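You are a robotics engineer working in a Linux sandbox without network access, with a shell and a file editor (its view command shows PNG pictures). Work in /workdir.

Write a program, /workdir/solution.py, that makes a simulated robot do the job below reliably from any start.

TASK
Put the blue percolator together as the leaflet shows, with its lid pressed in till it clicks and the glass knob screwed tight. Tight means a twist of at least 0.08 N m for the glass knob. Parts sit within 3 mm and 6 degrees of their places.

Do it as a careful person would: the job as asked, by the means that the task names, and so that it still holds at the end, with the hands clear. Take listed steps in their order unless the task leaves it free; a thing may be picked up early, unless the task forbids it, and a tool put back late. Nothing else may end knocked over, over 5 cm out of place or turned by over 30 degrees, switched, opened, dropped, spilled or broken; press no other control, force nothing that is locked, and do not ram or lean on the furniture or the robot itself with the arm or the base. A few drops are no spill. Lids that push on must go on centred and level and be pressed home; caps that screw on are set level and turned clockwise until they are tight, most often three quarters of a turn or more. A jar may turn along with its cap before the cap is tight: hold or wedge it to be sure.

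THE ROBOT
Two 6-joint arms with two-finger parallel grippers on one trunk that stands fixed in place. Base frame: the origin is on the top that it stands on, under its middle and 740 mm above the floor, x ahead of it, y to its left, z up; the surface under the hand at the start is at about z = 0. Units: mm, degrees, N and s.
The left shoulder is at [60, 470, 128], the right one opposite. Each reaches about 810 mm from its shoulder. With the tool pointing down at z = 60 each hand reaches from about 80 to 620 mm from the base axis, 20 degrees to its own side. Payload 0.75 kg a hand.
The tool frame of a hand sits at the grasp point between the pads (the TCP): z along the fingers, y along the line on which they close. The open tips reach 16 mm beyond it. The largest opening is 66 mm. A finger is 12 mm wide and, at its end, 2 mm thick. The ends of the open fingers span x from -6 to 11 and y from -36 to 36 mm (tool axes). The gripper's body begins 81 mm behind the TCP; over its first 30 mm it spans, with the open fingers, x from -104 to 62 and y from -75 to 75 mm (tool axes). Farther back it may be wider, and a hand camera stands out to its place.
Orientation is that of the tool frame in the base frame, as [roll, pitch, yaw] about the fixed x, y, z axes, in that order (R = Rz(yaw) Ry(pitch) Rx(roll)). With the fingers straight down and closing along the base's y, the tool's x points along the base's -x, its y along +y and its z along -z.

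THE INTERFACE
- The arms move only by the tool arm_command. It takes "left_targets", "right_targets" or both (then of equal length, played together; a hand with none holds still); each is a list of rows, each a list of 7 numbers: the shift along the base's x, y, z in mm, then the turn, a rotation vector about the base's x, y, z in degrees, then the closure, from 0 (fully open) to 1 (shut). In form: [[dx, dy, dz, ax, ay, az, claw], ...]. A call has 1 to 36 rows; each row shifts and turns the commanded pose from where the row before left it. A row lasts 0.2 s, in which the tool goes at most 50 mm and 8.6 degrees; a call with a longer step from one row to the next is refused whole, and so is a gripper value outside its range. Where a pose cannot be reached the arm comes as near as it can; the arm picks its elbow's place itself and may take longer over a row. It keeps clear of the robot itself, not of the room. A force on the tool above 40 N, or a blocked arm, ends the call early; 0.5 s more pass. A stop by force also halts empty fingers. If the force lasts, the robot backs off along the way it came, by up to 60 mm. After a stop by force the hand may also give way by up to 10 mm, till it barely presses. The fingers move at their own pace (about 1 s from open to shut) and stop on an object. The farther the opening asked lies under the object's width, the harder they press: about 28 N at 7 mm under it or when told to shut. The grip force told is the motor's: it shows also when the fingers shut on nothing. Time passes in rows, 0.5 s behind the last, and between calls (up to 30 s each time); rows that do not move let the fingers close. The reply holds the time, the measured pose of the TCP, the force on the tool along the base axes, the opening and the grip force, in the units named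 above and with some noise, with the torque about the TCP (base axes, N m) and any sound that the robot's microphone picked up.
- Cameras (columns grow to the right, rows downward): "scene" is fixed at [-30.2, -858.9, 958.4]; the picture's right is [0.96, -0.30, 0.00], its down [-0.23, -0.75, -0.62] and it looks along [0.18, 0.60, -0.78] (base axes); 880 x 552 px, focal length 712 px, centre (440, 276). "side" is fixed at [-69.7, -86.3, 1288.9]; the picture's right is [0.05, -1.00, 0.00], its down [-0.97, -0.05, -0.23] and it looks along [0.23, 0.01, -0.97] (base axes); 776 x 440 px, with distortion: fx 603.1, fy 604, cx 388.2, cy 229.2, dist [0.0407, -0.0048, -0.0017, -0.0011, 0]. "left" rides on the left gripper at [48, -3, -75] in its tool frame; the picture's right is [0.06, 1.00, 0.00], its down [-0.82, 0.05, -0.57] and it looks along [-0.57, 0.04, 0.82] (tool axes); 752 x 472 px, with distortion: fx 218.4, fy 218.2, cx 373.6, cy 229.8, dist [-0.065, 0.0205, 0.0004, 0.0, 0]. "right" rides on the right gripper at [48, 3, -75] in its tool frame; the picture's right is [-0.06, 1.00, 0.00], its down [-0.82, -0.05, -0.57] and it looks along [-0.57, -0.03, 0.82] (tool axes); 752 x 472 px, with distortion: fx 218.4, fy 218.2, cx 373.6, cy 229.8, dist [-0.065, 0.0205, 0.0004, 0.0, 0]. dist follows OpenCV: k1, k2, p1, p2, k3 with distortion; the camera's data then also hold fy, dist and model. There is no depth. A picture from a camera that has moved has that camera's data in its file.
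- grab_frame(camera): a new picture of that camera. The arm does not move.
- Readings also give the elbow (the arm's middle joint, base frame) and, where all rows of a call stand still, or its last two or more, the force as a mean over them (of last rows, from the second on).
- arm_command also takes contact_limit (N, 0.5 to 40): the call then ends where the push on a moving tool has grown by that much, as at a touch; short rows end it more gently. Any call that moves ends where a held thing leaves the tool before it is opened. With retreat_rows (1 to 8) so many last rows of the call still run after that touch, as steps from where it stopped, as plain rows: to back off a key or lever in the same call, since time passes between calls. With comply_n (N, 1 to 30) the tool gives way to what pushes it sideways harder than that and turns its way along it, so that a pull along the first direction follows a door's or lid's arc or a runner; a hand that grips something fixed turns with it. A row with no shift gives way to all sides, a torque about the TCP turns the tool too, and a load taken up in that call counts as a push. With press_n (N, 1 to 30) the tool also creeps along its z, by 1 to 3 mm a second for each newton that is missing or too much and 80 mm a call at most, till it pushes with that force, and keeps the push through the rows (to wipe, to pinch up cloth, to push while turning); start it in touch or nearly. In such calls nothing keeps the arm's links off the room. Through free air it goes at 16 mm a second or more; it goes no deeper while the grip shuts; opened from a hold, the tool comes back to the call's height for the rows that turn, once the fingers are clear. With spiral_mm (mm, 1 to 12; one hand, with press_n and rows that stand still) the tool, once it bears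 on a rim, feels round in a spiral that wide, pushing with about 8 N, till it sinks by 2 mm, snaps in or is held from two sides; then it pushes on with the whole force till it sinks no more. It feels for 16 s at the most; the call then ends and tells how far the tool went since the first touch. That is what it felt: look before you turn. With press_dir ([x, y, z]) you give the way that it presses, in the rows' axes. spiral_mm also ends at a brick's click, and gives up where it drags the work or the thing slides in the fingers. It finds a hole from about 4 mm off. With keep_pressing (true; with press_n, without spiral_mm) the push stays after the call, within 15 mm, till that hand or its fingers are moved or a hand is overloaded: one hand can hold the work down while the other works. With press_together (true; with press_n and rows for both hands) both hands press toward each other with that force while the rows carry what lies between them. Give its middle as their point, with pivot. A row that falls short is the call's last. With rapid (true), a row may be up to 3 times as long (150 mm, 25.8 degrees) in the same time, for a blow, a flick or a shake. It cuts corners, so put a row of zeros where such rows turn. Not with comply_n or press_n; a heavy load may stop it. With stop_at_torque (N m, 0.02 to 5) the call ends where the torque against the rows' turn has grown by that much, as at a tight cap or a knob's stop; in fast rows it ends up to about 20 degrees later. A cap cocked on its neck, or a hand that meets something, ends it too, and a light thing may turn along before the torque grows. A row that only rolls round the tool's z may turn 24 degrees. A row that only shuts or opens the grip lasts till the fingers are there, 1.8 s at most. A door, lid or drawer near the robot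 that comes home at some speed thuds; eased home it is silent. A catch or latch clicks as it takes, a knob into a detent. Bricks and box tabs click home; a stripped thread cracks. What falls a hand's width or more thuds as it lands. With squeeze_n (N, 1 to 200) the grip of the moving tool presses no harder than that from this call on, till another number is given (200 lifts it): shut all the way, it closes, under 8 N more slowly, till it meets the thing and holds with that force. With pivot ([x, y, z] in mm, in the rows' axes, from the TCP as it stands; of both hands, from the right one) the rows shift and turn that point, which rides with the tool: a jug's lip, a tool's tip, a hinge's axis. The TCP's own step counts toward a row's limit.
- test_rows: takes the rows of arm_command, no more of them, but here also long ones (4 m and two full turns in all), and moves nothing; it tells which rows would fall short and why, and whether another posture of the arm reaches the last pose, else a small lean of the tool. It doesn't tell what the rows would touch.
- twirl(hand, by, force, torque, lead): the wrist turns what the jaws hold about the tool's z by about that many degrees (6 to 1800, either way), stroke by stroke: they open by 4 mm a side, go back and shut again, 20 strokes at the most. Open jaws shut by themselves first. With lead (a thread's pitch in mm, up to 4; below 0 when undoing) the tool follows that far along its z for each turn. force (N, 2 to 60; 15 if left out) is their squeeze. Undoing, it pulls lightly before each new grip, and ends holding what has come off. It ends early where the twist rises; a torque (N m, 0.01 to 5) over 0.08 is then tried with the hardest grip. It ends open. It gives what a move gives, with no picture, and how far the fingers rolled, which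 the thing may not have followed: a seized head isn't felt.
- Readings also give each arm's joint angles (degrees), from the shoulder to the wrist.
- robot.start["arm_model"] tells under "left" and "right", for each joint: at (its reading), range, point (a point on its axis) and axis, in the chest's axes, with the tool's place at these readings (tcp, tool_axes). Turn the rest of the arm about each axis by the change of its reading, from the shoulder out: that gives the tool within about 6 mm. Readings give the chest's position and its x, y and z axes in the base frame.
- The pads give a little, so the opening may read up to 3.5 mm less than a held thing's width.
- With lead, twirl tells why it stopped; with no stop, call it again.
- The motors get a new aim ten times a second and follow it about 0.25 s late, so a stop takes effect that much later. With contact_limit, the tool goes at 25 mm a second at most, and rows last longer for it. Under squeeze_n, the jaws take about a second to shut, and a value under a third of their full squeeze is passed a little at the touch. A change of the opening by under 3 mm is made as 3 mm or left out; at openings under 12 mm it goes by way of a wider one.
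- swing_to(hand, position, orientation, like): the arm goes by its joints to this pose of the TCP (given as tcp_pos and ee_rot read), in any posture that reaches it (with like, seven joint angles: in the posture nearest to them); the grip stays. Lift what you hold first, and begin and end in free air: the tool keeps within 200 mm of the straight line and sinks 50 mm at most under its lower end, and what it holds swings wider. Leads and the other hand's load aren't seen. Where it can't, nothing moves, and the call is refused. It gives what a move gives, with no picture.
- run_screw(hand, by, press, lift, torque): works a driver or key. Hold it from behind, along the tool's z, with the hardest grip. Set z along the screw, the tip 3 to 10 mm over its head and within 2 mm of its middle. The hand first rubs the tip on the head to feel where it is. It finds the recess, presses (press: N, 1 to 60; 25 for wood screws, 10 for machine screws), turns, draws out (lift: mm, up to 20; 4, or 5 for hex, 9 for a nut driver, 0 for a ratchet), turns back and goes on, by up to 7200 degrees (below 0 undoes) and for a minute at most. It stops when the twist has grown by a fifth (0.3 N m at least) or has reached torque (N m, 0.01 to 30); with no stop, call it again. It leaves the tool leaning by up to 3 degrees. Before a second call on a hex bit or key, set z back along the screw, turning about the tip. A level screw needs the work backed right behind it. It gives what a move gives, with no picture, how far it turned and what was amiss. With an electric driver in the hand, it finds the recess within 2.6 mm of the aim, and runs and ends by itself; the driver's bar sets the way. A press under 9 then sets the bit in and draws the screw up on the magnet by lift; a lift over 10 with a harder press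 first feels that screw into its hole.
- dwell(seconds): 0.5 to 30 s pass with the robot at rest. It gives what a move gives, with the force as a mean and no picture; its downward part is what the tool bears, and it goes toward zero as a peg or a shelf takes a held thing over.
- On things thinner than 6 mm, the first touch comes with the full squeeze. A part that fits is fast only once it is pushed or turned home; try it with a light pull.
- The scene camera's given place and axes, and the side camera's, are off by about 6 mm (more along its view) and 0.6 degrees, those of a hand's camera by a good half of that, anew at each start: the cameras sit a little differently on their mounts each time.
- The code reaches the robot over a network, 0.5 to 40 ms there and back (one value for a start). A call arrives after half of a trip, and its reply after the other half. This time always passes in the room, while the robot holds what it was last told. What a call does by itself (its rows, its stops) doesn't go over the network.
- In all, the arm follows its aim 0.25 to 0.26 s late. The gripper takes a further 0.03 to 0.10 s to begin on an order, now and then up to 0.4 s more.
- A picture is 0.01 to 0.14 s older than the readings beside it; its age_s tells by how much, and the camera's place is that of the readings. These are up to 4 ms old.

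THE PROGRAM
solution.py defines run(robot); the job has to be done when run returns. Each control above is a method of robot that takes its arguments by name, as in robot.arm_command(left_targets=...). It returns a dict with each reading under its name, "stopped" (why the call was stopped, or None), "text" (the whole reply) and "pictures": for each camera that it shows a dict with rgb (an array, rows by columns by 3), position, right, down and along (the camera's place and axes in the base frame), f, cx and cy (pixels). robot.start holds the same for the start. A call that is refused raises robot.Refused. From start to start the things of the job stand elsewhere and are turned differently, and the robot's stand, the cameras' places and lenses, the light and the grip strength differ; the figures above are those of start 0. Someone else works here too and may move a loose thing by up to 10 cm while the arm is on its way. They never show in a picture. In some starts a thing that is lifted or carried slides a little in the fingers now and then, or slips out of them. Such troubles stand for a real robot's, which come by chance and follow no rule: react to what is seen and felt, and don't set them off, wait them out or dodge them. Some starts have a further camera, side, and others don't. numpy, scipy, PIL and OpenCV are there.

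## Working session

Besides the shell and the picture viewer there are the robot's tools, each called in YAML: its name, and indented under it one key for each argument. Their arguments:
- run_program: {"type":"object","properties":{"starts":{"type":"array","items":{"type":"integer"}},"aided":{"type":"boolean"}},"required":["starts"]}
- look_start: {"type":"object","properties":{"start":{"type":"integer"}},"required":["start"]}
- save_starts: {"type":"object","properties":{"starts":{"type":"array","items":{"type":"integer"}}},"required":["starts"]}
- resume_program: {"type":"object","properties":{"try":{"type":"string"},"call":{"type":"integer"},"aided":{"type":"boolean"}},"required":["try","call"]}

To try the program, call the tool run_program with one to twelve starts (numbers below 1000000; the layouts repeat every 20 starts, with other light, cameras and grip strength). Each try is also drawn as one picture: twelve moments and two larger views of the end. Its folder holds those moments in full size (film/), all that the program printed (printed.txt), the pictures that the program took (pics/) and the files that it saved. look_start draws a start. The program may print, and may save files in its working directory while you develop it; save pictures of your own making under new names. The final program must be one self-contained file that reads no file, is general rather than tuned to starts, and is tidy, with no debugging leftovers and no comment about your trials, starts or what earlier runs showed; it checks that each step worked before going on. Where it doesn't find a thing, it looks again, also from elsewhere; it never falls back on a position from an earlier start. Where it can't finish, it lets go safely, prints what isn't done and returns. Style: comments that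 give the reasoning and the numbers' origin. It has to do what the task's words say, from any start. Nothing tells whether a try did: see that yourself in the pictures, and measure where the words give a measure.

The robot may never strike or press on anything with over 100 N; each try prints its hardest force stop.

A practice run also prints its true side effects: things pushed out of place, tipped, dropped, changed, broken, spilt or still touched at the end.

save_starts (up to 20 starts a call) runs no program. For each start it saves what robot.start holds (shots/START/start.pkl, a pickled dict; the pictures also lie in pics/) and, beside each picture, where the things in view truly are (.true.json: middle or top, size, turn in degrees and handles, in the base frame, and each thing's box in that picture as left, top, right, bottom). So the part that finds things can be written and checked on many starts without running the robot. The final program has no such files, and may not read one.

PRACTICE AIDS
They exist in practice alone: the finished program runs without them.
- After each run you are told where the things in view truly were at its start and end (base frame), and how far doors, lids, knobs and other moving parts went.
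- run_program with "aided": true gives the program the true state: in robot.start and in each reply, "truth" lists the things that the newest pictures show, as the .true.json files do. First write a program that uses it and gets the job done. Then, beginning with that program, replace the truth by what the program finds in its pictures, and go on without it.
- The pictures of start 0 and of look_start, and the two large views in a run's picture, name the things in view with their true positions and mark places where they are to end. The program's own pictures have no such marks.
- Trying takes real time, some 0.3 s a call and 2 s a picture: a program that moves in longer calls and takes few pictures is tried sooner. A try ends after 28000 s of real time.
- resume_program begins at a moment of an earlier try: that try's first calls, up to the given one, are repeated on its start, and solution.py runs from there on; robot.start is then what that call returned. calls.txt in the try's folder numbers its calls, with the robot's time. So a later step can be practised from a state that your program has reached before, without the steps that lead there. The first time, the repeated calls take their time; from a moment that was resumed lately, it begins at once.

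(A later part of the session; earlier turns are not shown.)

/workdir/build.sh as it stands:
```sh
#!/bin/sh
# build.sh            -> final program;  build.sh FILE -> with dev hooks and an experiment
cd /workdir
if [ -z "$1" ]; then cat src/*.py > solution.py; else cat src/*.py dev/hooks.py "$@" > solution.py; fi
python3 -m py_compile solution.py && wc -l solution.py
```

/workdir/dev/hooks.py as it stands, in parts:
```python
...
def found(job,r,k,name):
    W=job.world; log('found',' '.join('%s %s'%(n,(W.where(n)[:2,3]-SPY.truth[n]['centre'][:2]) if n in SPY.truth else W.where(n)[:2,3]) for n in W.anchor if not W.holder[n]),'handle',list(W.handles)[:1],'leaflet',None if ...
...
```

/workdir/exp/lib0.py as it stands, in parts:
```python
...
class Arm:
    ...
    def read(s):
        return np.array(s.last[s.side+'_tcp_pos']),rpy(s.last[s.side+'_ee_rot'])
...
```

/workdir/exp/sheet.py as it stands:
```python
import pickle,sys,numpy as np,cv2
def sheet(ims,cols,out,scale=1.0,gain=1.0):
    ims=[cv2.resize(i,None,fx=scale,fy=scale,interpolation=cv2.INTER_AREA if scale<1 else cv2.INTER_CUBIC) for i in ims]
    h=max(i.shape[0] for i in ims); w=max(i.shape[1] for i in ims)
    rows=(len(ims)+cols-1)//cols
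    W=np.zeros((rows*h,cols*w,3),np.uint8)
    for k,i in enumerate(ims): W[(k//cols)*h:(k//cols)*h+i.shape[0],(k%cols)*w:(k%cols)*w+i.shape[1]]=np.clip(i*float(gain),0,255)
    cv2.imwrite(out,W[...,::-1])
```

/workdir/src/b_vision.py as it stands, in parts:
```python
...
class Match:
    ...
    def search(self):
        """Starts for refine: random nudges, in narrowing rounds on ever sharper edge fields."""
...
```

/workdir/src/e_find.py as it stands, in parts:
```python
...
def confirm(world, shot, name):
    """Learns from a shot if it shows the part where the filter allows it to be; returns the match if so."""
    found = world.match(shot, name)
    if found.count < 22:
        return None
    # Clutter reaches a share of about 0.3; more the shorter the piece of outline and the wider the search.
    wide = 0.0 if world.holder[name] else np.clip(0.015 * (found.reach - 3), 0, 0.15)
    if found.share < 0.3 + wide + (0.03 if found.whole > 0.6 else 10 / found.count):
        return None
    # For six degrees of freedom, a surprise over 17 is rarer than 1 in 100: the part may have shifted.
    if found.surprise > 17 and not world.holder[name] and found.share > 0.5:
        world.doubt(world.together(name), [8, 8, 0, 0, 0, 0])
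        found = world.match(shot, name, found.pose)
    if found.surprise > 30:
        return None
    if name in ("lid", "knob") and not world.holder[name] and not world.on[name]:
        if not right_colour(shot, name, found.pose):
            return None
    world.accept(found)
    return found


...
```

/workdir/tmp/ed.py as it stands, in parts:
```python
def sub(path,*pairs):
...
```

```bash
cd /workdir && cat dev/hooks.py && cat tmp/ed.py && cat dev/t15.py && cat dev/drop.py && ls runs | tail -30 && df -h /workdir | tail -1
```

```text
# ======== development hooks (not part of the final program)
import pickle, time, os, copy, traceback
np.set_printoptions(precision=1,suppress=True,linewidth=200)
NAMES={'percolator pot':'pot','pump stem':'stem','percolator basket':'basket','spreader plate':'plate','percolator lid':'lid','glass knob':'knob','leaflet':'leaflet'}
LOG=[]
def log(*a): LOG.append('%4d '%SPY.n+' '.join(str(x) for x in a))
class Spy:
    def __init__(s,robot):
        global SPY; SPY=s
        s.r=robot; s.start=robot.start; s.Refused=robot.Refused; s.n=0; s.truth={}; s.calls=[]; s.shots=[]; s.states=[]; s.note(robot.start); s.t=0
        if not {'left','right'}<=set(robot.start.get('pictures',{})) or 'left_tcp_pos' not in robot.start:
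            s.start=dict(robot.dwell(seconds=.5)); s.start['pictures']={}; s.n=3
            for c in ('left','right'): r=robot.grab_frame(camera=c); s.note(r); s.start['pictures'].update(r['pictures'])
    def note(s,r):
        s.fresh=set()
        for t in r.get('truth') or []:
            if t['name'] in NAMES: s.truth[NAMES[t['name']]]=t; s.fresh.add(NAMES[t['name']])
    def __getattr__(s,name):
        f=getattr(s.r,name)
        def g(**kw):
            r=f(**kw); s.n+=1; s.note(r); s.t=r.get('t',s.t)
            s.calls.append((s.n,name,kw,{k:v for k,v in r.items() if k!='pictures'}))
            if name!='grab_frame':
                extra=[l for l in r['text'].split('\n') if not l.startswith(('t:','left_','right_','chest','left joints allow','right joints allow','stops so far'))]
                if r.get('stopped') or extra: log('   !!',r.get('stopped'),' | '.join(extra)[:300])
            return r
        return g
def dev_draw(shot,ms,tag,n):
    im=((shot.rgb/255)**.75*255).astype(np.uint8); z=2
    out=cv2.resize(im[:430,126:626],None,fx=z,fy=z,interpolation=cv2.INTER_CUBIC)
    for name,m,ok in ms:
        if m.count:
            for q in m.project(m.shift)[0]: cv2.circle(out,tuple(np.round(((q-[126,0]+.5)*z-.5)*16).astype(int)),14,(255,0,0) if ok else (255,255,0),-1,cv2.LINE_AA,4)
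    out=out[::-1,::-1].copy()
    t='%d %s '%(n,tag)+' '.join('%s %.2f'%(a,m.share) for a,m,ok in ms if m.count)
    cv2.putText(out,t,(4,24),0,.8,(0,0,0),4); cv2.putText(out,t,(4,24),0,.8,(255,255,0),2)
    os.makedirs('dbg',exist_ok=True); cv2.imwrite('dbg/%04d.jpg'%n,out[...,::-1],[1,85])
def tr(n):
    t=SPY.truth.get(n); return '' if not t else '{%s %s t%s y%.0f z%s}'%(n,t['centre'][:2],t['tilt'],t['yaw'],t['foot_top_z'][0])
MS=[]; STACK=[]
_match,_accept=World.match,World.accept
def match_(self,shot,name,last=None):
    m=_match(self,shot,name,last); MS.append([name,m,False]); return m
def accept_(self,m):
    _accept(self,m)
    for e in MS:
        if e[1] is m: e[2]=True
World.match,World.accept=match_,accept_
_look=Job.look
def look_(self,arm,fingers=False):
    W=self.world; MS.clear(); before=copy.deepcopy((W.x,W.P,W.anchor,W.holder,W.leaflet,W.handles,W.on))
    s=_look(self,arm,fingers); h=self.held(arm); tag=STACK[-1] if STACK else ''
    log('  look',' '.join('%s%s %.2f/%d/s%.0f'%('' if ok else '~',n,m.share,m.count,m.surprise) for n,m,ok in MS if m.count and (n!='tool' or not ok)),
        ('| hand %s lean %s gap %.1f %s'%(W.where(h)[:3,3],np.degrees(W.where(h)[:2,2]),arm.gap,tr(h))) if h else '')
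    dev_draw(s,list(MS),tag,SPY.n); SPY.shots.append((SPY.n,tag,arm.side,s.mount,s.gap,before,copy.deepcopy(SPY.truth)))
    return s
Job.look=look_
def traced(cls,name,after=None,save=False):
    f=getattr(cls,name)
    def g(self,*a,**k):
        if cls is Job and name!='find': log(name,*[x.side if isinstance(x,Arm) else x for x in a if not(isinstance(x,np.ndarray) and x.ndim>1)]); STACK.append(name)
        if save: SPY.states.append((SPY.n,name,dev_state(self)))
        n=SPY.n
        try: r=f(self,*a,**k)
        finally:
            if cls is Job and name!='find': STACK.pop()
        if after and SPY.n>n: after(self,r,SPY.n-n,*a)
        return r
    setattr(cls,name,g)
def dev_state(job):
    W=job.world
    return copy.deepcopy(dict(world=W.__dict__,job={k:v for k,v in job.__dict__.items() if k not in('world','arms')},arms={s:{k:v for k,v in a.__dict__.items() if k not in('robot','world')} for s,a in job.arms.items()}))
def dev_restore(job,run,n):
    st=[s for s in pickle.load(open('/workdir/runs/%s/calls.pkl'%run,'rb'))[2] if s[0]==n][0][2]
    job.world.__dict__.update(st['world']); job.__dict__.update(st['job'])
    for s,a in job.arms.items(): a.__dict__.update(st['arms'][s])
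def found(job,r,k,name):
    W=job.world; log('found',' '.join('%s %s'%(n,(W.where(n)[:2,3]-SPY.truth[n]['centre'][:2]) if n in SPY.truth else W.where(n)[:2,3]) for n in W.anchor if not W.holder[n]),'handle',list(W.handles)[:1],'leaflet',None if W.leaflet is None else W.leaflet[:2,3],tr('pot'))
traced(Job,'find',found)
for n_ in ('pick','fit','put_down','screw','recover','press_home','add','seek'): traced(Job,n_,save=True)
traced(Job,'leave',lambda j,r,k,arm,n,h:log('  seat',j.world.where(n)[:3,3]-j.world.where('pot')[:3,3],'lean %.1f'%lean_of(j.world.where(n)),tr(n),tr('pot')))
traced(Arm,'approach',lambda a,r,k,goal,pt,w:log('  approach',k,'calls',a.miss(goal,pt),'drag %.1f'%a.drag))
traced(Arm,'lower',lambda a,r,k,goal,pt,*x:log('  lower',r,k,'calls',a.miss(goal,pt),'F %.1f drag %.1f'%(a.force,a.drag)))
_twist=Job.twist
def twist_(self,arm,*a):
    k=len(SPY.calls); r=_twist(self,arm,*a); C=[c[3] for c in SPY.calls[k:] if c[1]=='arm_command']
    log('  twist',r,'\n        tq',' '.join('%d'%round(100*c[arm.side+'_wrist_torque'][2]) for c in C),'\n        Fz',' '.join('%.0f'%c[arm.side+'_ft_force'][2] for c in C),'\n        z ',' '.join('%.1f'%c[arm.side+'_tcp_pos'][2] for c in C),'gap',arm.gap)
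    if SPY.truth: SPY.grab_frame(camera=arm.side); log('   ',tr('knob'),tr('lid'),tr('pot'))
    return r
Job.twist=twist_
_print=print
def print(*a): log('PRINT',*a); _print(SPY.n,*a)
_run=run
def run(robot):
    spy=Spy(robot); t0=time.time()
    try: _run(spy)
    except Exception: log(traceback.format_exc()); _print(traceback.format_exc()[-600:])
    finally:
        _print('calls',spy.n,'t',spy.t,'real %.0f'%(time.time()-t0))
        pickle.dump((spy.calls,spy.shots,spy.states),open('calls.pkl','wb')); open('log.txt','w').write('\n'.join(LOG)+'\n')
def sub(path,*pairs):
    s=open(path).read()
    for a,b in zip(pairs[::2],pairs[1::2]):
        if isinstance(a,tuple):
            i=s.index(a[0]); j=s.index(a[1],i) if a[1] else len(s); s=s[:i]+b+s[j:]
        else:
            assert s.count(a)==1,(s.count(a),a); s=s.replace(a,b)
    open(path,'w').write(s)
# locate() on the drop experiments
exec(open('/workdir/dev/drop.py').read())
src=open('/workdir/src/e_find.py').read(); src=src[src.index('def locate'):src.index('def find_leaflet')].replace('            if share > best[0]','            ALL.append((round(lean_of(T)),share,heading_of(trial.where(name)[:3,2]),fits))\n            if share > best[0]'); exec(src)
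I=[]
for run in sys.argv[1:]:
  for n,D in cases(run).items():
    for k,S in D.items():
        if not k.startswith('near' if run[:3]=='024' else 'close'): continue
        W=S[-1].W; c=centre(S[-1],n); t0=time.time(); ALL=[]
        if c[2]>60: P=poses_on_pot(n,W.where('pot')[:3,3]); d=PERCHED; st=[]; p=c
        else:
            st=strays(W,S); p=min(st,key=lambda q:norm(q-c)) if st else c*[1,1,0]; P=poses_on_top(n,p); d=LYING
        sh,T=locate(W,S,n,P,d); ALL.sort(key=lambda a:-a[1]); u=lambda a:turn(a[0]*way(a[2]+90))[:,2]
        riv=next((a for a in ALL if u(a)@u(ALL[0])<.93),[0,0,0])
        print(run,n,k,'true',S[-1].truth[n]['tilt'],'| strays',len(st),(p-c)[:2].round(),'| %.2f lean %.0f az %.0f'%(sh,lean_of(T),heading_of(T[:3,2])),(SHAPES[n].middle(T)-c).round(),'rival %d %.2f az %.0f'%tuple(riv[:3]),'%.0fs'%(time.time()-t0))
        I+=[crop(s,c,{'stem':85,'knob':26,'lid':62}.get(n,50),[m]) for s,m in list(zip(S,ALL[0][3]))[::2]]
sheet(I,8,'/workdir/tmp/%s.png'%os.environ.get('O','a'),scale=.6)
exec(open('/workdir/dev/off.py').read())
def cases(run):
    S=load2(run,lambda n,t:':' in t or t=='survey'); D={}
    for s in S:
        tint(s.W,s)
        if ':' in s.tag: k,n=s.tag.split(':'); D.setdefault(n,{}).setdefault(k,[]).append(s)
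    for n in D: D[n]['survey']=[s for s in S if s.tag=='survey']
    return D
def centre(s,n):
    "true centre in the filter's frame"
    return np.array(s.truth[n]['centre'])+np.r_[s.W.where('pot')[:2,3]-s.truth['pot']['centre'][:2],0]
def crop(s,p,half,ms=()):
    c=carried(s.W.seen_from(s),p); q=s.pixels(c); h=half*218/c[2]
    return draw(s,ms,(q[0]-h,q[1]-h,2*h,2*h),160/h)[::-1,::-1].copy()
020_start54
020_start55
020_start56
020_start58
020_start59
021_start55
022_start2
022_start50
022_start55
022_start56
022_start6
022_start7
023_start1
023_start12
023_start13
023_start14
023_start17
023_start18
023_start19
023_start3
023_start4
023_start5
023_start8
023_start9
024_start13
024_start17
024_start2
024_start7
024_start8
024_start9
/dev/vda        252G  3.2G   78G   4% /
```

```bash
cd /workdir && cat exp/e11.py && cat dev/off.py && cat dev/sh.py && cat exp/none.py
```

```text
def ring(job,arm,p,back,up,tag):
    STACK.append(tag)
    if norm((p-SHOULDER[arm.side])[:2])>520: arm=job.arms[min(SHOULDER,key=lambda s:norm(p-SHOULDER[s]))]
    for off in (-50,0,50):
        h=heading_of(p-SHOULDER[arm.side])+off
        for k in (1,1.3,1.6,2.0,2.6):
            T=reachable(arm.side,pose(p-k*back*way(h)+k*up*UP,downward(h)),12)
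            if Room(job.world).around([T],hand_points(66))[0]>8:
                try: job.travel(arm,T); job.look(arm)
                except Setback as e: print(e)
                break
    STACK.pop()
def _run(robot):
    job=Job(robot); W=job.world; job.find('pot'); name='knob'; rng=np.random.default_rng(int(abs(W.where('pot')[0,3])))
    p=W.where(name)[:3,3]; room=Room(W,but=[name]); side='right'; arm=job.arms[side]
    tilt=min((stance_on_top(room,side,name,hold_for(name,t),p)[0]+abs(t),t) for t in (0,-9,9))[1]
    job.pick(arm,name,tilt); room=Room(W)
    spot=max((s for s in free_spots(room,name) if s[0]>150 and 250<norm((s-SHOULDER[side])[:2])<470),key=lambda s:room.clearance(s+3*UP))
    job.put_down(arm,name,spot); SPY.grab_frame(camera=side); off=np.r_[W.where(name)[:2,3]-SPY.truth[name]['centre'][:2],0]
    q=W.where(name)[:3,3]+15*UP; W.forget(name); STACK.append('side:knob'); n=0
    for o in (100,-100,120,-120,80,-80):
        T=pose(q+22*UP,downward(heading_of(q-SHOULDER[side])+o,50))
        if n<2 and in_reach(side,T) and Room(W).around([T],hand_points(66))[0]>20:
            arm.grip(66); job.travel(arm,shifted(T,z=30)); arm.approach(T,TIP,2); job.look(arm); arm.rise(60); n+=1
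    STACK.pop()
    for k in range(5):
      try:
        arm=job.arms[min(SHOULDER,key=lambda s:norm(q-SHOULDER[s]))]; side=arm.side; room=Room(W)
        h=stance_on_top(room,side,name,hold_for(name,0),q*[1,1,0])[1]
        if h is None: return print('no stance')
        T=tool_for(hold_for(name,0,10),q*[1,1,0],h); arm.grip(66); job.travel(arm,shifted(T,z=40)); arm.approach(T,TIP,1.5); arm.grip(0); g=arm.gap; arm.rise(40)
        C=[]
        for s in free_spots(room,name):
            for o in (-110,110):
                T=pose(s+rng.uniform(55,70)*UP,downward(heading_of(s-SHOULDER[side])+o,rng.uniform(30,60)))
                if s[0]>150 and in_reach(side,T) and in_reach(side,shifted(T,z=100)) and norm((s-SHOULDER[side])[:2])<470 and room.around([T],hand_points(66))[0]>30: C.append((room.clearance(s+3*UP)-norm(s-q)/5,T))
        job.travel(arm,max(C,key=lambda c:c[0])[1]); p=arm.tool[:2,3]; arm.grip(66); arm.rise(90); SPY.dwell(seconds=3)
        SPY.grab_frame(camera='side'); SPY.grab_frame(camera=side); q=np.array(SPY.truth[name]['centre'])+off; print('DROPPED',tr(name),q[2],'from',p,'gap',g)
        if q[2]<0: return
        ring(job,arm,q,25,75,'close%d:knob'%k); ring(job,arm,q,5,38,'near%d:knob'%k)
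      except (Setback,ValueError) as e: print(e); job.recover()
# offline helpers
import sys,glob,pickle,time,os
os.environ.setdefault('OMP_NUM_THREADS','1'); os.environ.setdefault('OPENBLAS_NUM_THREADS','1')
sys.path.insert(0,'/workdir/exp')
exec(compile(''.join(open(f).read() for f in sorted(glob.glob('/workdir/src/*.py'))),'all_src','exec'))
from sheet import sheet
np.set_printoptions(precision=2,suppress=True,linewidth=200)
NAMES={'percolator pot':'pot','pump stem':'stem','percolator basket':'basket','spreader plate':'plate','percolator lid':'lid','glass knob':'knob','leaflet':'leaflet'}
def load(run):
    L=pickle.load(open(f'/workdir/runs/{run}/log.pkl','rb')); M={}
    for sd in ('left','right'):
        A=[inverse(read_pose(l['state'],sd))@camera_pose(l['pictures'][sd]) for l in L if sd in l['pictures']]
        if A: A=np.mean(A,0); M[sd]=pose(A[:3,3],nearest_rotation(A[:3,:3]))
    S=[]
    for l in L:
        c=list(l['pictures'])[0]
        s=Shot(l['pictures'][c],c,M[c],l['state'][c+'_finger_gap']) if c in M else None; S.append(s)
    T={NAMES[t['name']]:t for l in L for t in l.get('truth',[])}
    import json
    for f in glob.glob('/workdir/shots/%d/pics/*.true.json'%(int(run.split('start')[1])%20)):
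        for t in json.load(open(f))['things']: T.setdefault(NAMES[t['name']],t)
    return S,T
def draw(shot,ms,crop=None,zoom=3,gam=.7,mask=False):
    im=((shot.rgb/255)**gam*255).astype(np.uint8)
    if mask: im[shot.free==0]=im[shot.free==0]//2+np.array([0,60,0],np.uint8)
    P=[m.project(m.shift)[0] for m in ms]
    if crop is None and sum(map(len,P)):
        A=np.vstack(P); c=(A.min(0)+A.max(0))/2; h=max(np.ptp(A,axis=0).max()/2+8,24); crop=(c[0]-h,c[1]-h,2*h,2*h); zoom=200/h
    if crop is None: crop=(176,0,400,400); zoom=1
    x0,y0,w,h=crop
    out=cv2.warpAffine(im,np.array([[zoom,0,-x0*zoom],[0,zoom,-y0*zoom]],float),(int(round(w*zoom)),int(round(h*zoom))),flags=cv2.INTER_CUBIC)
    for p in P:
        for q in p: cv2.circle(out,tuple(np.round((q-[x0,y0])*zoom*16).astype(int)),16,(255,0,0),-1,cv2.LINE_AA,4)
    return out
def label(im,t):
    cv2.putText(im,t,(4,16),0,.5,(0,0,0),3); cv2.putText(im,t,(4,16),0,.5,(255,255,0),1); return im
import json
def picture(run,n,cam):
    f=f'/workdir/runs/{run}/pics/%03d_{cam}'%n; p=json.load(open(f+'.json')); p['rgb']=cv2.imread(f+'.png')[...,::-1]; return p
def load2(run,want=lambda n,tag:True):
    out=[]; calls,shots=pickle.load(open(f'/workdir/runs/{run}/calls.pkl','rb'))[:2]
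    files=sorted(k for k in (int(os.path.basename(f).split('_')[0]) for f in glob.glob(f'/workdir/runs/{run}/pics/*.png')) if k)
    grabs=[c[0] for c in calls if c[1]=='grab_frame']; file=dict(zip(grabs[::-1],files[::-1]))
    for n,tag,side,mount,gap,before,truth in shots:
        if not want(n,tag): continue
        k=max(c[0] for c in calls if c[1]=='grab_frame' and c[0]<=n and c[2]['camera']==side)
        s=Shot(picture(run,file[k],side),side,mount,gap); W=World(); W.x,W.P,W.anchor,W.holder,W.leaflet=before[:5]; W.on=before[6] if len(before)>6 else {n:'pot' if not W.holder[n] and W.where(n)[2,3]>2 else None for n in W.anchor}; W.mask_fingers(s)
        s.n,s.tag,s.W,s.truth,s.run=n,tag,W,truth,run; out.append(s)
    return out
import sys,glob,cv2
sys.path.insert(0,'/workdir/exp'); from sheet import sheet
run=sorted(glob.glob('/workdir/runs/'+sys.argv[1]+'*'))[-1]; F=sorted(glob.glob(run+'/dbg/*.jpg'))
sel=sys.argv[2:]
if sel and '-' in sel[0]: a,b=map(int,sel[0].split('-')); F=[f for f in F if a<=int(f[-8:-4])<=b]
elif sel: F=[f for f in F if str(int(f[-8:-4])) in sel]
cols=1 if len(F)==1 else 2 if len(F)<=4 else 3 if len(F)<=9 else 4
sheet([cv2.imread(f)[...,::-1] for f in F],cols,'/workdir/tmp/a.png',scale=min(1,1.5/cols)); print(len(F))
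```

```bash
cd /workdir && python3 - <<'E'
exec(open('tmp/ed.py').read())
sub('src/e_find.py','''    # Clutter reaches a share of about 0.3; more the shorter the piece of outline and the wider the search.
    wide = 0.0 if world.holder[name] else np.clip(0.015 * (found.reach - 3), 0, 0.15)
''','''    # Clutter reaches a share of about 0.3; more the shorter the piece of outline and the wider the search.
    # The knob's faint outline is spared that, as its green tint tells it from clutter.
    wide = 0.0 if world.holder[name] or name == "knob" else np.clip(0.015 * (found.reach - 3), 0, 0.15)
''')
E
cp -r src tmp/src_ctx6_start; ./build.sh exp/none.py
```

```text
1835 solution.py
```

run_program:
  starts: [60,61,63,64,65,68,69,71,72,74,78,79]
  aided: true

```text
start 60: the program ran to its end; ended at 552 s after 550 calls; force stops 0; side effects: none; picture: runs/025_start60/film.png
truly, at the start (base frame, mm): percolator pot middle [270.0, -100.0, 68.0], turned 17.0 degrees; pump stem middle [85.0, -50.0, 68.0], turned 91.0 degrees; percolator basket middle [4.0, 141.0, 23.0], turned -179.0 degrees; spreader plate middle [118.0, 247.0, 9.0], turned -97.0 degrees; percolator lid middle [179.0, -320.0, 14.0], turned 18.0 degrees; glass knob middle [232.0, -505.0, 15.0], turned 30.0 degrees; leaflet middle [453.0, -439.0, 133.0], turned -71.0 degrees
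truly, at the end (base frame, mm): percolator pot middle [278.0, -108.0, 68.0], turned -4.0 degrees; pump stem middle [277.0, -108.0, 72.0], turned 46.0 degrees; percolator basket middle [278.0, -107.0, 98.0], turned 166.0 degrees; spreader plate middle [277.0, -107.0, 125.0], turned -160.0 degrees; percolator lid middle [277.0, -108.0, 143.0], turned 2.0 degrees; glass knob middle [277.0, -108.0, 165.0], turned -131.0 degrees; leaflet middle [453.0, -439.0, 133.0], turned -71.0 degrees
121 Setback: the basket isn't where it was.
550 The percolator is put together.
calls 550 t 552.4 real 1086

start 61: the program ran to its end; ended at 501 s after 497 calls; force stops 0; side effects: none; picture: runs/025_start61/film.png
truly, at the start (base frame, mm): percolator pot middle [218.0, 18.0, 68.0], turned -13.0 degrees; pump stem middle [310.0, 141.0, 68.0], turned 179.0 degrees; percolator basket middle [-4.0, 146.0, 23.0], turned 174.0 degrees; spreader plate middle [431.0, 187.0, 9.0], turned 47.0 degrees; percolator lid middle [47.0, -140.0, 14.0], turned -171.0 degrees; glass knob middle [191.0, -487.0, 15.0], turned 156.0 degrees; leaflet middle [398.0, -383.0, 133.0], turned -91.0 degrees
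truly, at the end (base frame, mm): percolator pot middle [214.0, 9.0, 68.0], turned -29.0 degrees; pump stem middle [212.0, 10.0, 72.0], turned 141.0 degrees; percolator basket middle [212.0, 10.0, 98.0], turned -170.0 degrees; spreader plate middle [212.0, 10.0, 125.0], turned -33.0 degrees; percolator lid middle [212.0, 10.0, 143.0], turned 41.0 degrees; glass knob middle [212.0, 10.0, 165.0], turned 9.0 degrees; leaflet middle [398.0, -383.0, 133.0], turned -91.0 degrees
497 The percolator is put together.
calls 497 t 501.1 real 1031

start 63: the program ran to its end; ended at 490 s after 477 calls; force stops 0; side effects: none; picture: runs/025_start63/film.png
truly, at the start (base frame, mm): percolator pot middle [257.0, 195.0, 68.0], turned 82.0 degrees; pump stem middle [147.0, -22.0, 68.0], turned -53.0 degrees; percolator basket middle [33.0, 180.0, 23.0], turned 169.0 degrees; spreader plate middle [-84.0, 251.0, 9.0], turned -83.0 degrees; percolator lid middle [217.0, -137.0, 14.0], turned 98.0 degrees; glass knob middle [86.0, -115.0, 15.0], turned 124.0 degrees; leaflet middle [469.0, -252.0, 133.0], turned -80.0 degrees
truly, at the end (base frame, mm): percolator pot middle [251.0, 192.0, 68.0], turned 64.0 degrees; pump stem middle [251.0, 190.0, 72.0], turned -45.0 degrees; percolator basket middle [251.0, 190.0, 98.0], turned -168.0 degrees; spreader plate middle [251.0, 190.0, 125.0], turned -37.0 degrees; percolator lid middle [251.0, 191.0, 143.0], turned 95.0 degrees; glass knob middle [251.0, 191.0, 165.0], turned -22.0 degrees; leaflet middle [469.0, -252.0, 133.0], turned -80.0 degrees
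312 Setback: the knob isn't where it was.
477 The percolator is put together.
calls 477 t 490.1 real 1001

start 64: the program ran to its end; ended at 640 s after 622 calls; force stops 0; side effects: none; picture: runs/025_start64/film.png
truly, at the start (base frame, mm): percolator pot middle [205.0, -159.0, 68.0], turned 16.0 degrees; pump stem middle [375.0, -123.0, 68.0], turned 6.0 degrees; percolator basket middle [285.0, 358.0, 23.0], turned -92.0 degrees; spreader plate middle [491.0, 231.0, 9.0], turned -21.0 degrees; percolator lid middle [332.0, -397.0, 14.0], turned 104.0 degrees; glass knob middle [200.0, -427.0, 15.0], turned 48.0 degrees; leaflet middle [596.0, -386.0, 133.0], turned -101.0 degrees
truly, at the end (base frame, mm): percolator pot middle [200.0, -157.0, 68.0], turned -33.0 degrees; pump stem middle [200.0, -156.0, 72.0], turned -26.0 degrees; percolator basket middle [200.0, -156.0, 98.0], turned 160.0 degrees; spreader plate middle [200.0, -155.0, 125.0], turned -105.0 degrees; percolator lid middle [199.0, -156.0, 143.0], turned 100.0 degrees; glass knob middle [199.0, -156.0, 165.0], turned -163.0 degrees; leaflet middle [596.0, -386.0, 133.0], turned -101.0 degrees
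622 The percolator is put together.
calls 622 t 639.5 real 1258

start 65: the program ran to its end; ended at 536 s after 527 calls; force stops 0; side effects: none; picture: runs/025_start65/film.png
truly, at the start (base frame, mm): percolator pot middle [217.0, -224.0, 68.0], turned -23.0 degrees; pump stem middle [210.0, -53.0, 68.0], turned 167.0 degrees; percolator basket middle [117.0, 188.0, 23.0], turned -128.0 degrees; spreader plate middle [470.0, 175.0, 9.0], turned -34.0 degrees; percolator lid middle [357.0, -665.0, 14.0], turned -24.0 degrees; glass knob middle [324.0, -439.0, 15.0], turned -7.0 degrees; leaflet middle [613.0, -342.0, 133.0], turned -101.0 degrees
truly, at the end (base frame, mm): percolator pot middle [216.0, -224.0, 68.0], turned -24.0 degrees; pump stem middle [214.0, -224.0, 72.0], turned 159.0 degrees; percolator basket middle [215.0, -224.0, 98.0], turned -127.0 degrees; spreader plate middle [215.0, -224.0, 125.0], turned -54.0 degrees; percolator lid middle [214.0, -223.0, 143.0], turned 70.0 degrees; glass knob middle [214.0, -223.0, 165.0], turned -161.0 degrees; leaflet middle [613.0, -342.0, 133.0], turned -101.0 degrees
527 The percolator is put together.
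calls 527 t 536.4 real 1044

start 68: the program ran to its end; ended at 564 s after 547 calls; force stops 0; side effects: none; picture: runs/025_start68/film.png
truly, at the start (base frame, mm): percolator pot middle [223.0, -169.0, 68.0], turned -24.0 degrees; pump stem middle [337.0, 134.0, 68.0], turned 83.0 degrees; percolator basket middle [242.0, 144.0, 23.0], turned -80.0 degrees; spreader plate middle [372.0, 302.0, 9.0], turned 55.0 degrees; percolator lid middle [361.0, -354.0, 14.0], turned 100.0 degrees; glass knob middle [234.0, -498.0, 15.0], turned 166.0 degrees; leaflet middle [608.0, -424.0, 133.0], turned -86.0 degrees
truly, at the end (base frame, mm): percolator pot middle [223.0, -171.0, 68.0], turned -33.0 degrees; pump stem middle [221.0, -170.0, 72.0], turned 44.0 degrees; percolator basket middle [221.0, -170.0, 98.0], turned -114.0 degrees; spreader plate middle [221.0, -170.0, 125.0], turned -9.0 degrees; percolator lid middle [221.0, -170.0, 143.0], turned 126.0 degrees; glass knob middle [221.0, -170.0, 165.0], turned 16.0 degrees; leaflet middle [608.0, -424.0, 133.0], turned -86.0 degrees
547 The percolator is put together.
calls 547 t 564.0 real 1107

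start 69: the program ran to its end; ended at 516 s after 525 calls; force stops 0; side effects: none; picture: runs/025_start69/film.png
truly, at the start (base frame, mm): percolator pot middle [317.0, -129.0, 68.0], turned -90.0 degrees; pump stem middle [212.0, 162.0, 68.0], turned -179.0 degrees; percolator basket middle [39.0, 110.0, 23.0], turned 40.0 degrees; spreader plate middle [336.0, 328.0, 9.0], turned -34.0 degrees; percolator lid middle [126.0, -183.0, 14.0], turned 138.0 degrees; glass knob middle [332.0, -545.0, 15.0], turned -39.0 degrees; leaflet middle [562.0, -371.0, 133.0], turned -86.0 degrees
truly, at the end (base frame, mm): percolator pot middle [318.0, -127.0, 68.0], turned -93.0 degrees; pump stem middle [318.0, -125.0, 72.0], turned 149.0 degrees; percolator basket middle [318.0, -125.0, 98.0], turned -49.0 degrees; spreader plate middle [318.0, -125.0, 125.0], turned -109.0 degrees; percolator lid middle [318.0, -125.0, 143.0], turned 110.0 degrees; glass knob middle [318.0, -125.0, 165.0], turned 175.0 degrees; leaflet middle [562.0, -371.0, 133.0], turned -86.0 degrees
525 The percolator is put together.
calls 525 t 516.1 real 1036

start 71: the program ran to its end; ended at 568 s after 557 calls; force stops 0; side effects: none; picture: runs/025_start71/film.png
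truly, at the start (base frame, mm): percolator pot middle [174.0, -129.0, 68.0], turned 20.0 degrees; pump stem middle [188.0, 73.0, 68.0], turned -150.0 degrees; percolator basket middle [74.0, 205.0, 23.0], turned -119.0 degrees; spreader plate middle [215.0, 330.0, 9.0], turned 139.0 degrees; percolator lid middle [226.0, -317.0, 14.0], turned -3.0 degrees; glass knob middle [106.0, -318.0, 15.0], turned 36.0 degrees; leaflet middle [458.0, -364.0, 133.0], turned -85.0 degrees
truly, at the end (base frame, mm): percolator pot middle [174.0, -130.0, 68.0], turned 20.0 degrees; pump stem middle [173.0, -131.0, 72.0], turned -153.0 degrees; percolator basket middle [173.0, -131.0, 98.0], turned -110.0 degrees; spreader plate middle [173.0, -130.0, 125.0], turned 102.0 degrees; percolator lid middle [173.0, -131.0, 143.0], turned 26.0 degrees; glass knob middle [173.0, -131.0, 165.0], turned 81.0 degrees; leaflet middle [458.0, -364.0, 133.0], turned -85.0 degrees
557 The percolator is put together.
calls 557 t 568.2 real 1108

start 72: the program ran to its end; ended at 592 s after 582 calls; force stops 0; side effects: none; picture: runs/025_start72/film.png
truly, at the start (base frame, mm): percolator pot middle [152.0, -122.0, 68.0], turned 162.0 degrees; pump stem middle [172.0, 37.0, 68.0], turned -93.0 degrees; percolator basket middle [196.0, 120.0, 23.0], turned 157.0 degrees; spreader plate middle [100.0, 246.0, 9.0], turned -42.0 degrees; percolator lid middle [82.0, -295.0, 14.0], turned -105.0 degrees; glass knob middle [336.0, -350.0, 15.0], turned 41.0 degrees; leaflet middle [471.0, -459.0, 133.0], turned -94.0 degrees
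truly, at the end (base frame, mm): percolator pot middle [151.0, -123.0, 68.0], turned 160.0 degrees; pump stem middle [152.0, -123.0, 72.0], turned -97.0 degrees; percolator basket middle [152.0, -123.0, 98.0], turned 148.0 degrees; spreader plate middle [152.0, -123.0, 125.0], turned -25.0 degrees; percolator lid middle [152.0, -124.0, 143.0], turned -123.0 degrees; glass knob middle [152.0, -124.0, 165.0], turned -174.0 degrees; leaflet middle [471.0, -459.0, 133.0], turned -94.0 degrees
126 Setback: the basket isn't where it was.
153 Setback: the left arm stopped: stopped in row 6 (left hand): the held thing left the tool; the commanded pose is now the measured one.
180 Setback: the left arm stopped: stopped in row 1 (left hand): the held thing left the tool; the commanded pose is now the measured one.
582 The percolator is put together.
calls 582 t 592.1 real 1173

start 74: the program ran to its end; ended at 392 s after 360 calls; force stops 0; side effects: none; picture: runs/025_start74/film.png
truly, at the start (base frame, mm): percolator pot middle [152.0, -171.0, 68.0], turned 29.0 degrees; pump stem middle [373.0, -63.0, 68.0], turned 31.0 degrees; percolator basket middle [324.0, 51.0, 23.0], turned -136.0 degrees; spreader plate middle [374.0, 192.0, 9.0], turned 9.0 degrees; percolator lid middle [262.0, -418.0, 14.0], turned 58.0 degrees; glass knob middle [210.0, -569.0, 15.0], turned 176.0 degrees; leaflet middle [563.0, -414.0, 133.0], turned -84.0 degrees
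truly, at the end (base frame, mm): percolator pot middle [152.0, -171.0, 68.0], turned 29.0 degrees; pump stem middle [152.0, -172.0, 72.0], turned 151.0 degrees; percolator basket middle [152.0, -171.0, 98.0], turned -127.0 degrees; spreader plate middle [152.0, -171.0, 125.0], turned -24.0 degrees; percolator lid middle [154.0, -170.0, 147.0], turned 116.0 degrees; glass knob middle [210.0, -569.0, 15.0], turned 176.0 degrees; leaflet middle [563.0, -414.0, 133.0], turned -84.0 degrees
340 Setback: the right arm stopped: stopped in row 3 (right hand): the held thing left the tool; the commanded pose is now the measured one.
359 Stopped: no arm can bring the lid to the pot.
360 Not done: the lid isn't in place; the knob isn't in place.
calls 360 t 391.5 real 739

start 78: the program ran to its end; ended at 645 s after 637 calls; force stops 0; side effects: none; picture: runs/025_start78/film.png
truly, at the start (base frame, mm): percolator pot middle [262.0, -173.0, 68.0], turned -160.0 degrees; pump stem middle [46.0, -147.0, 68.0], turned 34.0 degrees; percolator basket middle [319.0, 152.0, 23.0], turned -104.0 degrees; spreader plate middle [288.0, 11.0, 9.0], turned -167.0 degrees; percolator lid middle [221.0, -568.0, 14.0], turned -99.0 degrees; glass knob middle [149.0, -349.0, 15.0], turned 87.0 degrees; leaflet middle [540.0, -425.0, 133.0], turned -80.0 degrees
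truly, at the end (base frame, mm): percolator pot middle [267.0, -179.0, 68.0], turned -175.0 degrees; pump stem middle [269.0, -179.0, 72.0], turned -17.0 degrees; percolator basket middle [269.0, -179.0, 98.0], turned 150.0 degrees; spreader plate middle [269.0, -179.0, 125.0], turned 173.0 degrees; percolator lid middle [268.0, -179.0, 143.0], turned -33.0 degrees; glass knob middle [268.0, -179.0, 165.0], turned 119.0 degrees; leaflet middle [540.0, -425.0, 133.0], turned -80.0 degrees
182 Setback: the right arm stopped: stopped in row 7 (right hand): the held thing left the tool; the commanded pose is now the measured one.
219 Setback: the right arm stopped: stopped in row 5 (right hand): the held thing left the tool; the commanded pose is now the measured one.
377 Setback: the right arm stopped: stopped in row 1 (right hand): the held thing left the tool; the commanded pose is now the measured one.
637 The percolator is put together.
calls 637 t 644.7 real 1269

start 79: the program ran to its end; ended at 558 s after 556 calls; force stops 0; side effects: none; picture: runs/025_start79/film.png
truly, at the start (base frame, mm): percolator pot middle [250.0, -69.0, 68.0], turned 128.0 degrees; pump stem middle [76.0, 284.0, 68.0], turned 67.0 degrees; percolator basket middle [138.0, 118.0, 23.0], turned -91.0 degrees; spreader plate middle [244.0, 175.0, 9.0], turned -101.0 degrees; percolator lid middle [368.0, -348.0, 14.0], turned -40.0 degrees; glass knob middle [78.0, -337.0, 15.0], turned 132.0 degrees; leaflet middle [583.0, -351.0, 133.0], turned -82.0 degrees
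truly, at the end (base frame, mm): percolator pot middle [250.0, -70.0, 68.0], turned 119.0 degrees; pump stem middle [251.0, -71.0, 72.0], turned 38.0 degrees; percolator basket middle [252.0, -71.0, 98.0], turned -120.0 degrees; spreader plate middle [251.0, -70.0, 125.0], turned 104.0 degrees; percolator lid middle [251.0, -71.0, 143.0], turned -9.0 degrees; glass knob middle [251.0, -71.0, 165.0], turned -110.0 degrees; leaflet middle [583.0, -351.0, 133.0], turned -82.0 degrees
556 The percolator is put together.
calls 556 t 557.7 real 1123
```

```bash
cd /workdir; for s in 60 61 63 64 65 68 69 71 72 78 79; do echo "== $s"; grep -A5 "twist" runs/025_start$s/log.txt | grep -E "twist|tq|knob \[" | cut -c1-260; done
```

```text
== 60
 491   twist False 
        tq 7 5 4 2 6 6 
 492     {knob [268.0, -101.0] t0 y162 z153.0} {lid [268.0, -101.0] t0 y24 z129.0} {pot [270.0, -100.0] t0 y16 z0.0}
 544   twist True 
        tq 5 5 2 1 5 6 -3 4 8 4 3 5 6 4 7 3 6 4 7 5 11 15 28 18 14 13 
 545     {knob [278.0, -107.0] t0 y-131 z150.0} {lid [278.0, -107.0] t0 y3 z129.0} {pot [279.0, -107.0] t0 y-4 z0.0}
== 61
 428   twist False 
        tq 9 8 0 6 6 4 
 429     {knob [217.0, 12.0] t0 y-63 z153.0} {lid [217.0, 12.0] t0 y56 z129.0} {pot [219.0, 11.0] t0 y-18 z0.0}
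 492   twist True 
        tq 4 4 3 7 3 0 3 5 4 5 5 0 1 0 5 1 4 6 14 14 16 15 13 18 15 15 16 30 16 14 13 
 493     {knob [214.0, 9.0] t0 y9 z150.0} {lid [214.0, 9.0] t0 y41 z129.0} {pot [215.0, 8.0] t0 y-29 z0.0}
== 63
 413   twist False 
        tq 4 6 6 6 1 8 
 414     {knob [255.0, 194.0] t0 y-94 z153.0} {lid [255.0, 194.0] t0 y112 z129.0} {pot [256.0, 195.0] t0 y79 z0.0}
 471   twist True 
        tq -2 9 6 4 7 2 2 5 6 5 8 5 5 4 7 1 10 9 17 22 15 16 21 17 16 15 14 27 20 17 18 
 472     {knob [252.0, 190.0] t0 y-21 z150.0} {lid [252.0, 190.0] t0 y96 z129.0} {pot [253.0, 192.0] t0 y65 z0.0}
== 64
 534   twist False 
        tq 2 2 4 3 -1 -2 
 535     {knob [202.0, -162.0] t0 y158 z153.0} {lid [202.0, -161.0] t0 y151 z129.0} {pot [204.0, -161.0] t0 y15 z0.0}
 584   twist False 
        tq 4 3 1 2 3 -2 6 4 4 2 -1 3 3 4 -2 0 1 5 8 10 10 3 9 11 9 
 585     {knob [198.0, -158.0] t0 y-149 z150.0} {lid [198.0, -158.0] t0 y106 z129.0} {pot [199.0, -158.0] t0 y-29 z0.0}
 616   twist True 
        tq 15 15 12 29 23 15 15 
 617     {knob [199.0, -156.0] t0 y-163 z150.0} {lid [199.0, -156.0] t0 y100 z129.0} {pot [200.0, -157.0] t0 y-33 z0.0}
== 65
 474   twist False 
        tq 1 4 -1 10 2 7 
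 475     {knob [215.0, -224.0] t0 y103 z153.0} {lid [215.0, -224.0] t0 y71 z129.0} {pot [216.0, -224.0] t0 y-23 z0.0}
 521   twist True 
        tq 10 3 2 1 2 7 4 3 7 2 6 5 7 3 7 8 12 12 24 16 15 14 
 522     {knob [215.0, -223.0] t0 y-160 z150.0} {lid [215.0, -223.0] t0 y71 z129.0} {pot [216.0, -223.0] t0 y-23 z0.0}
== 68
 492   twist False 
        tq 7 6 7 3 4 3 
 493     {knob [220.0, -167.0] t0 y-63 z153.0} {lid [220.0, -167.0] t0 y137 z129.0} {pot [221.0, -168.0] t0 y-24 z0.0}
 541   twist True 
        tq 0 3 6 -1 2 4 6 1 6 9 10 5 5 6 5 -2 10 14 16 14 38 23 25 24 
 542     {knob [222.0, -169.0] t0 y17 z150.0} {lid [222.0, -169.0] t0 y127 z129.0} {pot [223.0, -170.0] t0 y-32 z0.0}
== 69
 457   twist False 
        tq -2 -1 -1 -2 0 1 
 458     {knob [317.0, -127.0] t0 y90 z153.0} {lid [317.0, -127.0] t0 y114 z129.0} {pot [318.0, -128.0] t0 y-91 z0.0}
 520   twist True 
        tq 7 4 2 4 3 1 0 4 1 4 3 6 4 5 4 1 9 4 10 13 16 13 13 13 21 16 17 12 
 521     {knob [318.0, -125.0] t0 y176 z150.0} {lid [318.0, -125.0] t0 y111 z129.0} {pot [318.0, -126.0] t0 y-93 z0.0}
== 71
 500   twist False 
        tq 8 10 7 7 10 8 
 501     {knob [173.0, -132.0] t0 y-10 z153.0} {lid [173.0, -132.0] t0 y27 z129.0} {pot [174.0, -131.0] t0 y20 z0.0}
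 551   twist True 
        tq 2 5 3 4 2 4 8 6 4 7 6 4 5 5 4 5 12 14 19 13 22 20 25 18 
 552     {knob [173.0, -131.0] t0 y81 z150.0} {lid [173.0, -131.0] t0 y26 z129.0} {pot [174.0, -130.0] t0 y20 z0.0}
== 72
 525   twist False 
        tq 3 3 8 4 4 3 
 526     {knob [153.0, -124.0] t0 y89 z153.0} {lid [153.0, -124.0] t0 y-121 z129.0} {pot [152.0, -123.0] t0 y162 z0.0}
 576   twist True 
        tq 1 5 6 6 2 2 7 7 5 2 6 6 3 3 6 9 6 20 15 14 13 20 19 19 17 
 577     {knob [153.0, -123.0] t0 y-174 z150.0} {lid [153.0, -123.0] t0 y-122 z129.0} {pot [151.0, -122.0] t0 y161 z0.0}
== 78
 542   twist False 
        tq 4 11 4 7 0 2 
 543     {knob [264.0, -172.0] t0 y132 z154.0} {lid [264.0, -172.0] t0 y-17 z129.0} {pot [262.0, -173.0] t0 y-161 z0.0}
 594   twist False 
        tq 6 3 2 3 0 1 3 4 6 6 8 5 5 6 2 8 10 9 9 9 10 7 5 1 1 
 595     {knob [271.0, -177.0] t0 y-178 z151.0} {lid [271.0, -177.0] t0 y-30 z129.0} {pot [269.0, -177.0] t0 y-174 z0.0}
 631   twist True 
        tq 0 3 -2 3 6 10 15 32 22 13 13 
 632     {knob [268.0, -179.0] t0 y119 z150.0} {lid [268.0, -179.0] t0 y-33 z129.0} {pot [267.0, -179.0] t0 y-175 z0.0}
== 79
 496   twist False 
        tq 5 8 5 4 5 3 
 497     {knob [252.0, -74.0] t0 y177 z153.0} {lid [252.0, -74.0] t0 y0 z129.0} {pot [251.0, -73.0] t0 y126 z0.0}
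 550   twist True 
        tq 5 5 6 6 5 5 5 5 7 2 4 3 8 8 8 3 4 4 16 15 22 22 14 11 35 22 17 13 
 551     {knob [251.0, -70.0] t0 y-109 z150.0} {lid [251.0, -70.0] t0 y-9 z129.0} {pot [250.0, -68.0] t0 y120 z0.0}
```

```bash
cd /workdir && tail -32 runs/025_start74/log.txt | cut -c1-260; python3 dev/sh.py 025_start74 330-360
```

```text
 273   approach 4 calls [-0.4  0.  -0.3] drag 3.8
 275   look plate 0.69/95/s1 basket 0.81/64/s0 pot 0.95/124/s0 | hand [ 3.8 -0.1 24.8] lean [-0.8 -0.2] gap 18.9 {plate [152.0, -172.0] t2 y-23 z149.0}
 286   approach 11 calls [ 0.5 -0.1  1.9] drag 4.1
 298   lower True 12 calls [0.7 0.2 1. ] F 3.5 drag 4.2
 301   lower True 3 calls [0.  0.3 0.5] F 4.3 drag 4.0
 305   lower False 4 calls [-0.6 -1.2 -6.8] F 10.6 drag 3.6
 305 leave right plate 73.35881726457656
 311   look plate 0.77/105/s1 ~basket 0.78/18/s1 stem 0.57/59/s1 pot 0.95/152/s0 
 311   seat [  0.6   0.8 115.9] lean 1.0 {plate [152.0, -171.0] t0 y-24 z116.0} {pot [152.0, -171.0] t0 y29 z0.0}
 311 add lid
 311 pick right lid 0
 316   look lid 0.68/166/s0 knob 0.66/31/s4 ~pot 0.56/30/s4 
 319   look lid 0.71/154/s0 
 322   approach 3 calls [-0.1 -0.4 -0.1] drag 4.9
 324   lower True 2 calls [-0.  -0.7  0.3] F 6.1 drag 4.9
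 327   lower True 3 calls [-0.2 -0.5  0.2] F 5.2 drag 4.7
 329   look lid 0.72/151/s1 
 334   look lid 0.73/129/s0 ~knob 0.62/18/s1 | hand [ 4.7 -0.1 38.8] lean [ 0.9 -0. ] gap 32.3 {lid [262.0, -417.0] t1 y58 z35.0}
 334 fit right lid 73.45588245944806
 339   look lid 0.69/129/s0 plate 0.99/29/s0 pot 0.93/91/s1 | hand [ 4.7 -0.1 38.9] lean [0.9 0. ] gap 32.3 {lid [193.0, -156.0] t1 y117 z152.0}
 340    !! stopped in row 3 (right hand): the held thing left the tool; the commanded pose is now the measured one stopped in row 3 (right hand): the held thing left the tool; the commanded pose is now the measured one
 340 PRINT Setback: the right arm stopped: stopped in row 3 (right hand): the held thing left the tool; the commanded pose is now the measured one.
 340 recover
 342 seek lid [ 153.6 -161.6  194. ]
 345   look ~plate 0.65/22/s40 pot 0.78/98/s0 
 349   look ~plate 0.25/128/s8 ~stem 0.21/49/s3 pot 0.57/155/s5 
 353   look ~plate 0.09/126/s6 ~basket 0.15/215/s22 ~stem 0.35/50/s5 pot 0.43/215/s0 
 356   look ~plate 0.17/79/s12 pot 0.73/126/s0 
 359   look ~plate 0.23/139/s14 ~stem 0.15/43/s0 pot 0.47/217/s0 
 359 found pot [-3.  1.] knob [3.8 1.7] stem [-2.3  2.1] plate [-2.4  1.8] basket [-2.6  1.2] lid [650.  -77.2] handle [27.0] leaflet [ 571.5 -438. ] {pot [152.0, -171.0] t0 y29 z0.0}
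 359 PRINT Stopped: no arm can bring the lid to the pot.
 360 PRINT Not done: the lid isn't in place; the knob isn't in place.
7
```

```bash
cd /workdir
time python3 dev/t15.py 024_start2 024_start9 024_start8
```

```text
024_start2 knob near0 true 0 | strays 2 [-2.  3.] | 0.58 lean 1 az -127 [-2.  3.  1.] rival 178 0.45 az -162 4s
024_start2 knob near1 true 95 | strays 1 [-0. -1.] | 0.48 lean 94 az -74 [-0. -2. -2.] rival 125 0.42 az 84 4s
024_start2 knob near2 true 180 | strays 1 [ 1. -3.] | 0.66 lean 178 az -21 [-1. -3. -1.] rival 1 0.50 az 34 4s
024_start2 knob near3 true 95 | strays 2 [ 0. -3.] | 0.50 lean 96 az 124 [-2. -2. -1.] rival 2 0.48 az -156 4s
024_start2 knob near4 true 0 | strays 2 [-2. -3.] | 0.57 lean 1 az 176 [-2. -2.  1.] rival 126 0.48 az 21 4s
024_start9 knob near0 true 180 | strays 1 [-2. -1.] | 0.61 lean 177 az -29 [-2. -2. -1.] rival 128 0.47 az 4 3s
024_start9 knob near1 true 0 | strays 2 [-1. -2.] | 0.52 lean 3 az -156 [-1. -2.  1.] rival 126 0.44 az 39 4s
024_start9 knob near2 true 95 | strays 1 [-0. -2.] | 0.52 lean 95 az 156 [-2. -2. -0.] rival 2 0.42 az 136 4s
024_start9 knob near3 true 95 | strays 1 [-2. -3.] | 0.51 lean 95 az 80 [-2. -2.  1.] rival 124 0.44 az 62 4s
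024_start9 knob near4 true 126 | strays 2 [ 0. -2.] | 0.47 lean 127 az -127 [-3. -3.  0.] rival 92 0.38 az -140 4s
024_start8 knob near0 true 0 | strays 3 [6. 2.] | 0.57 lean 1 az -50 [ 2.  1. -0.] rival 175 0.48 az -168 3s
real	0m45.905s
user	0m44.723s
sys	0m1.045s
```

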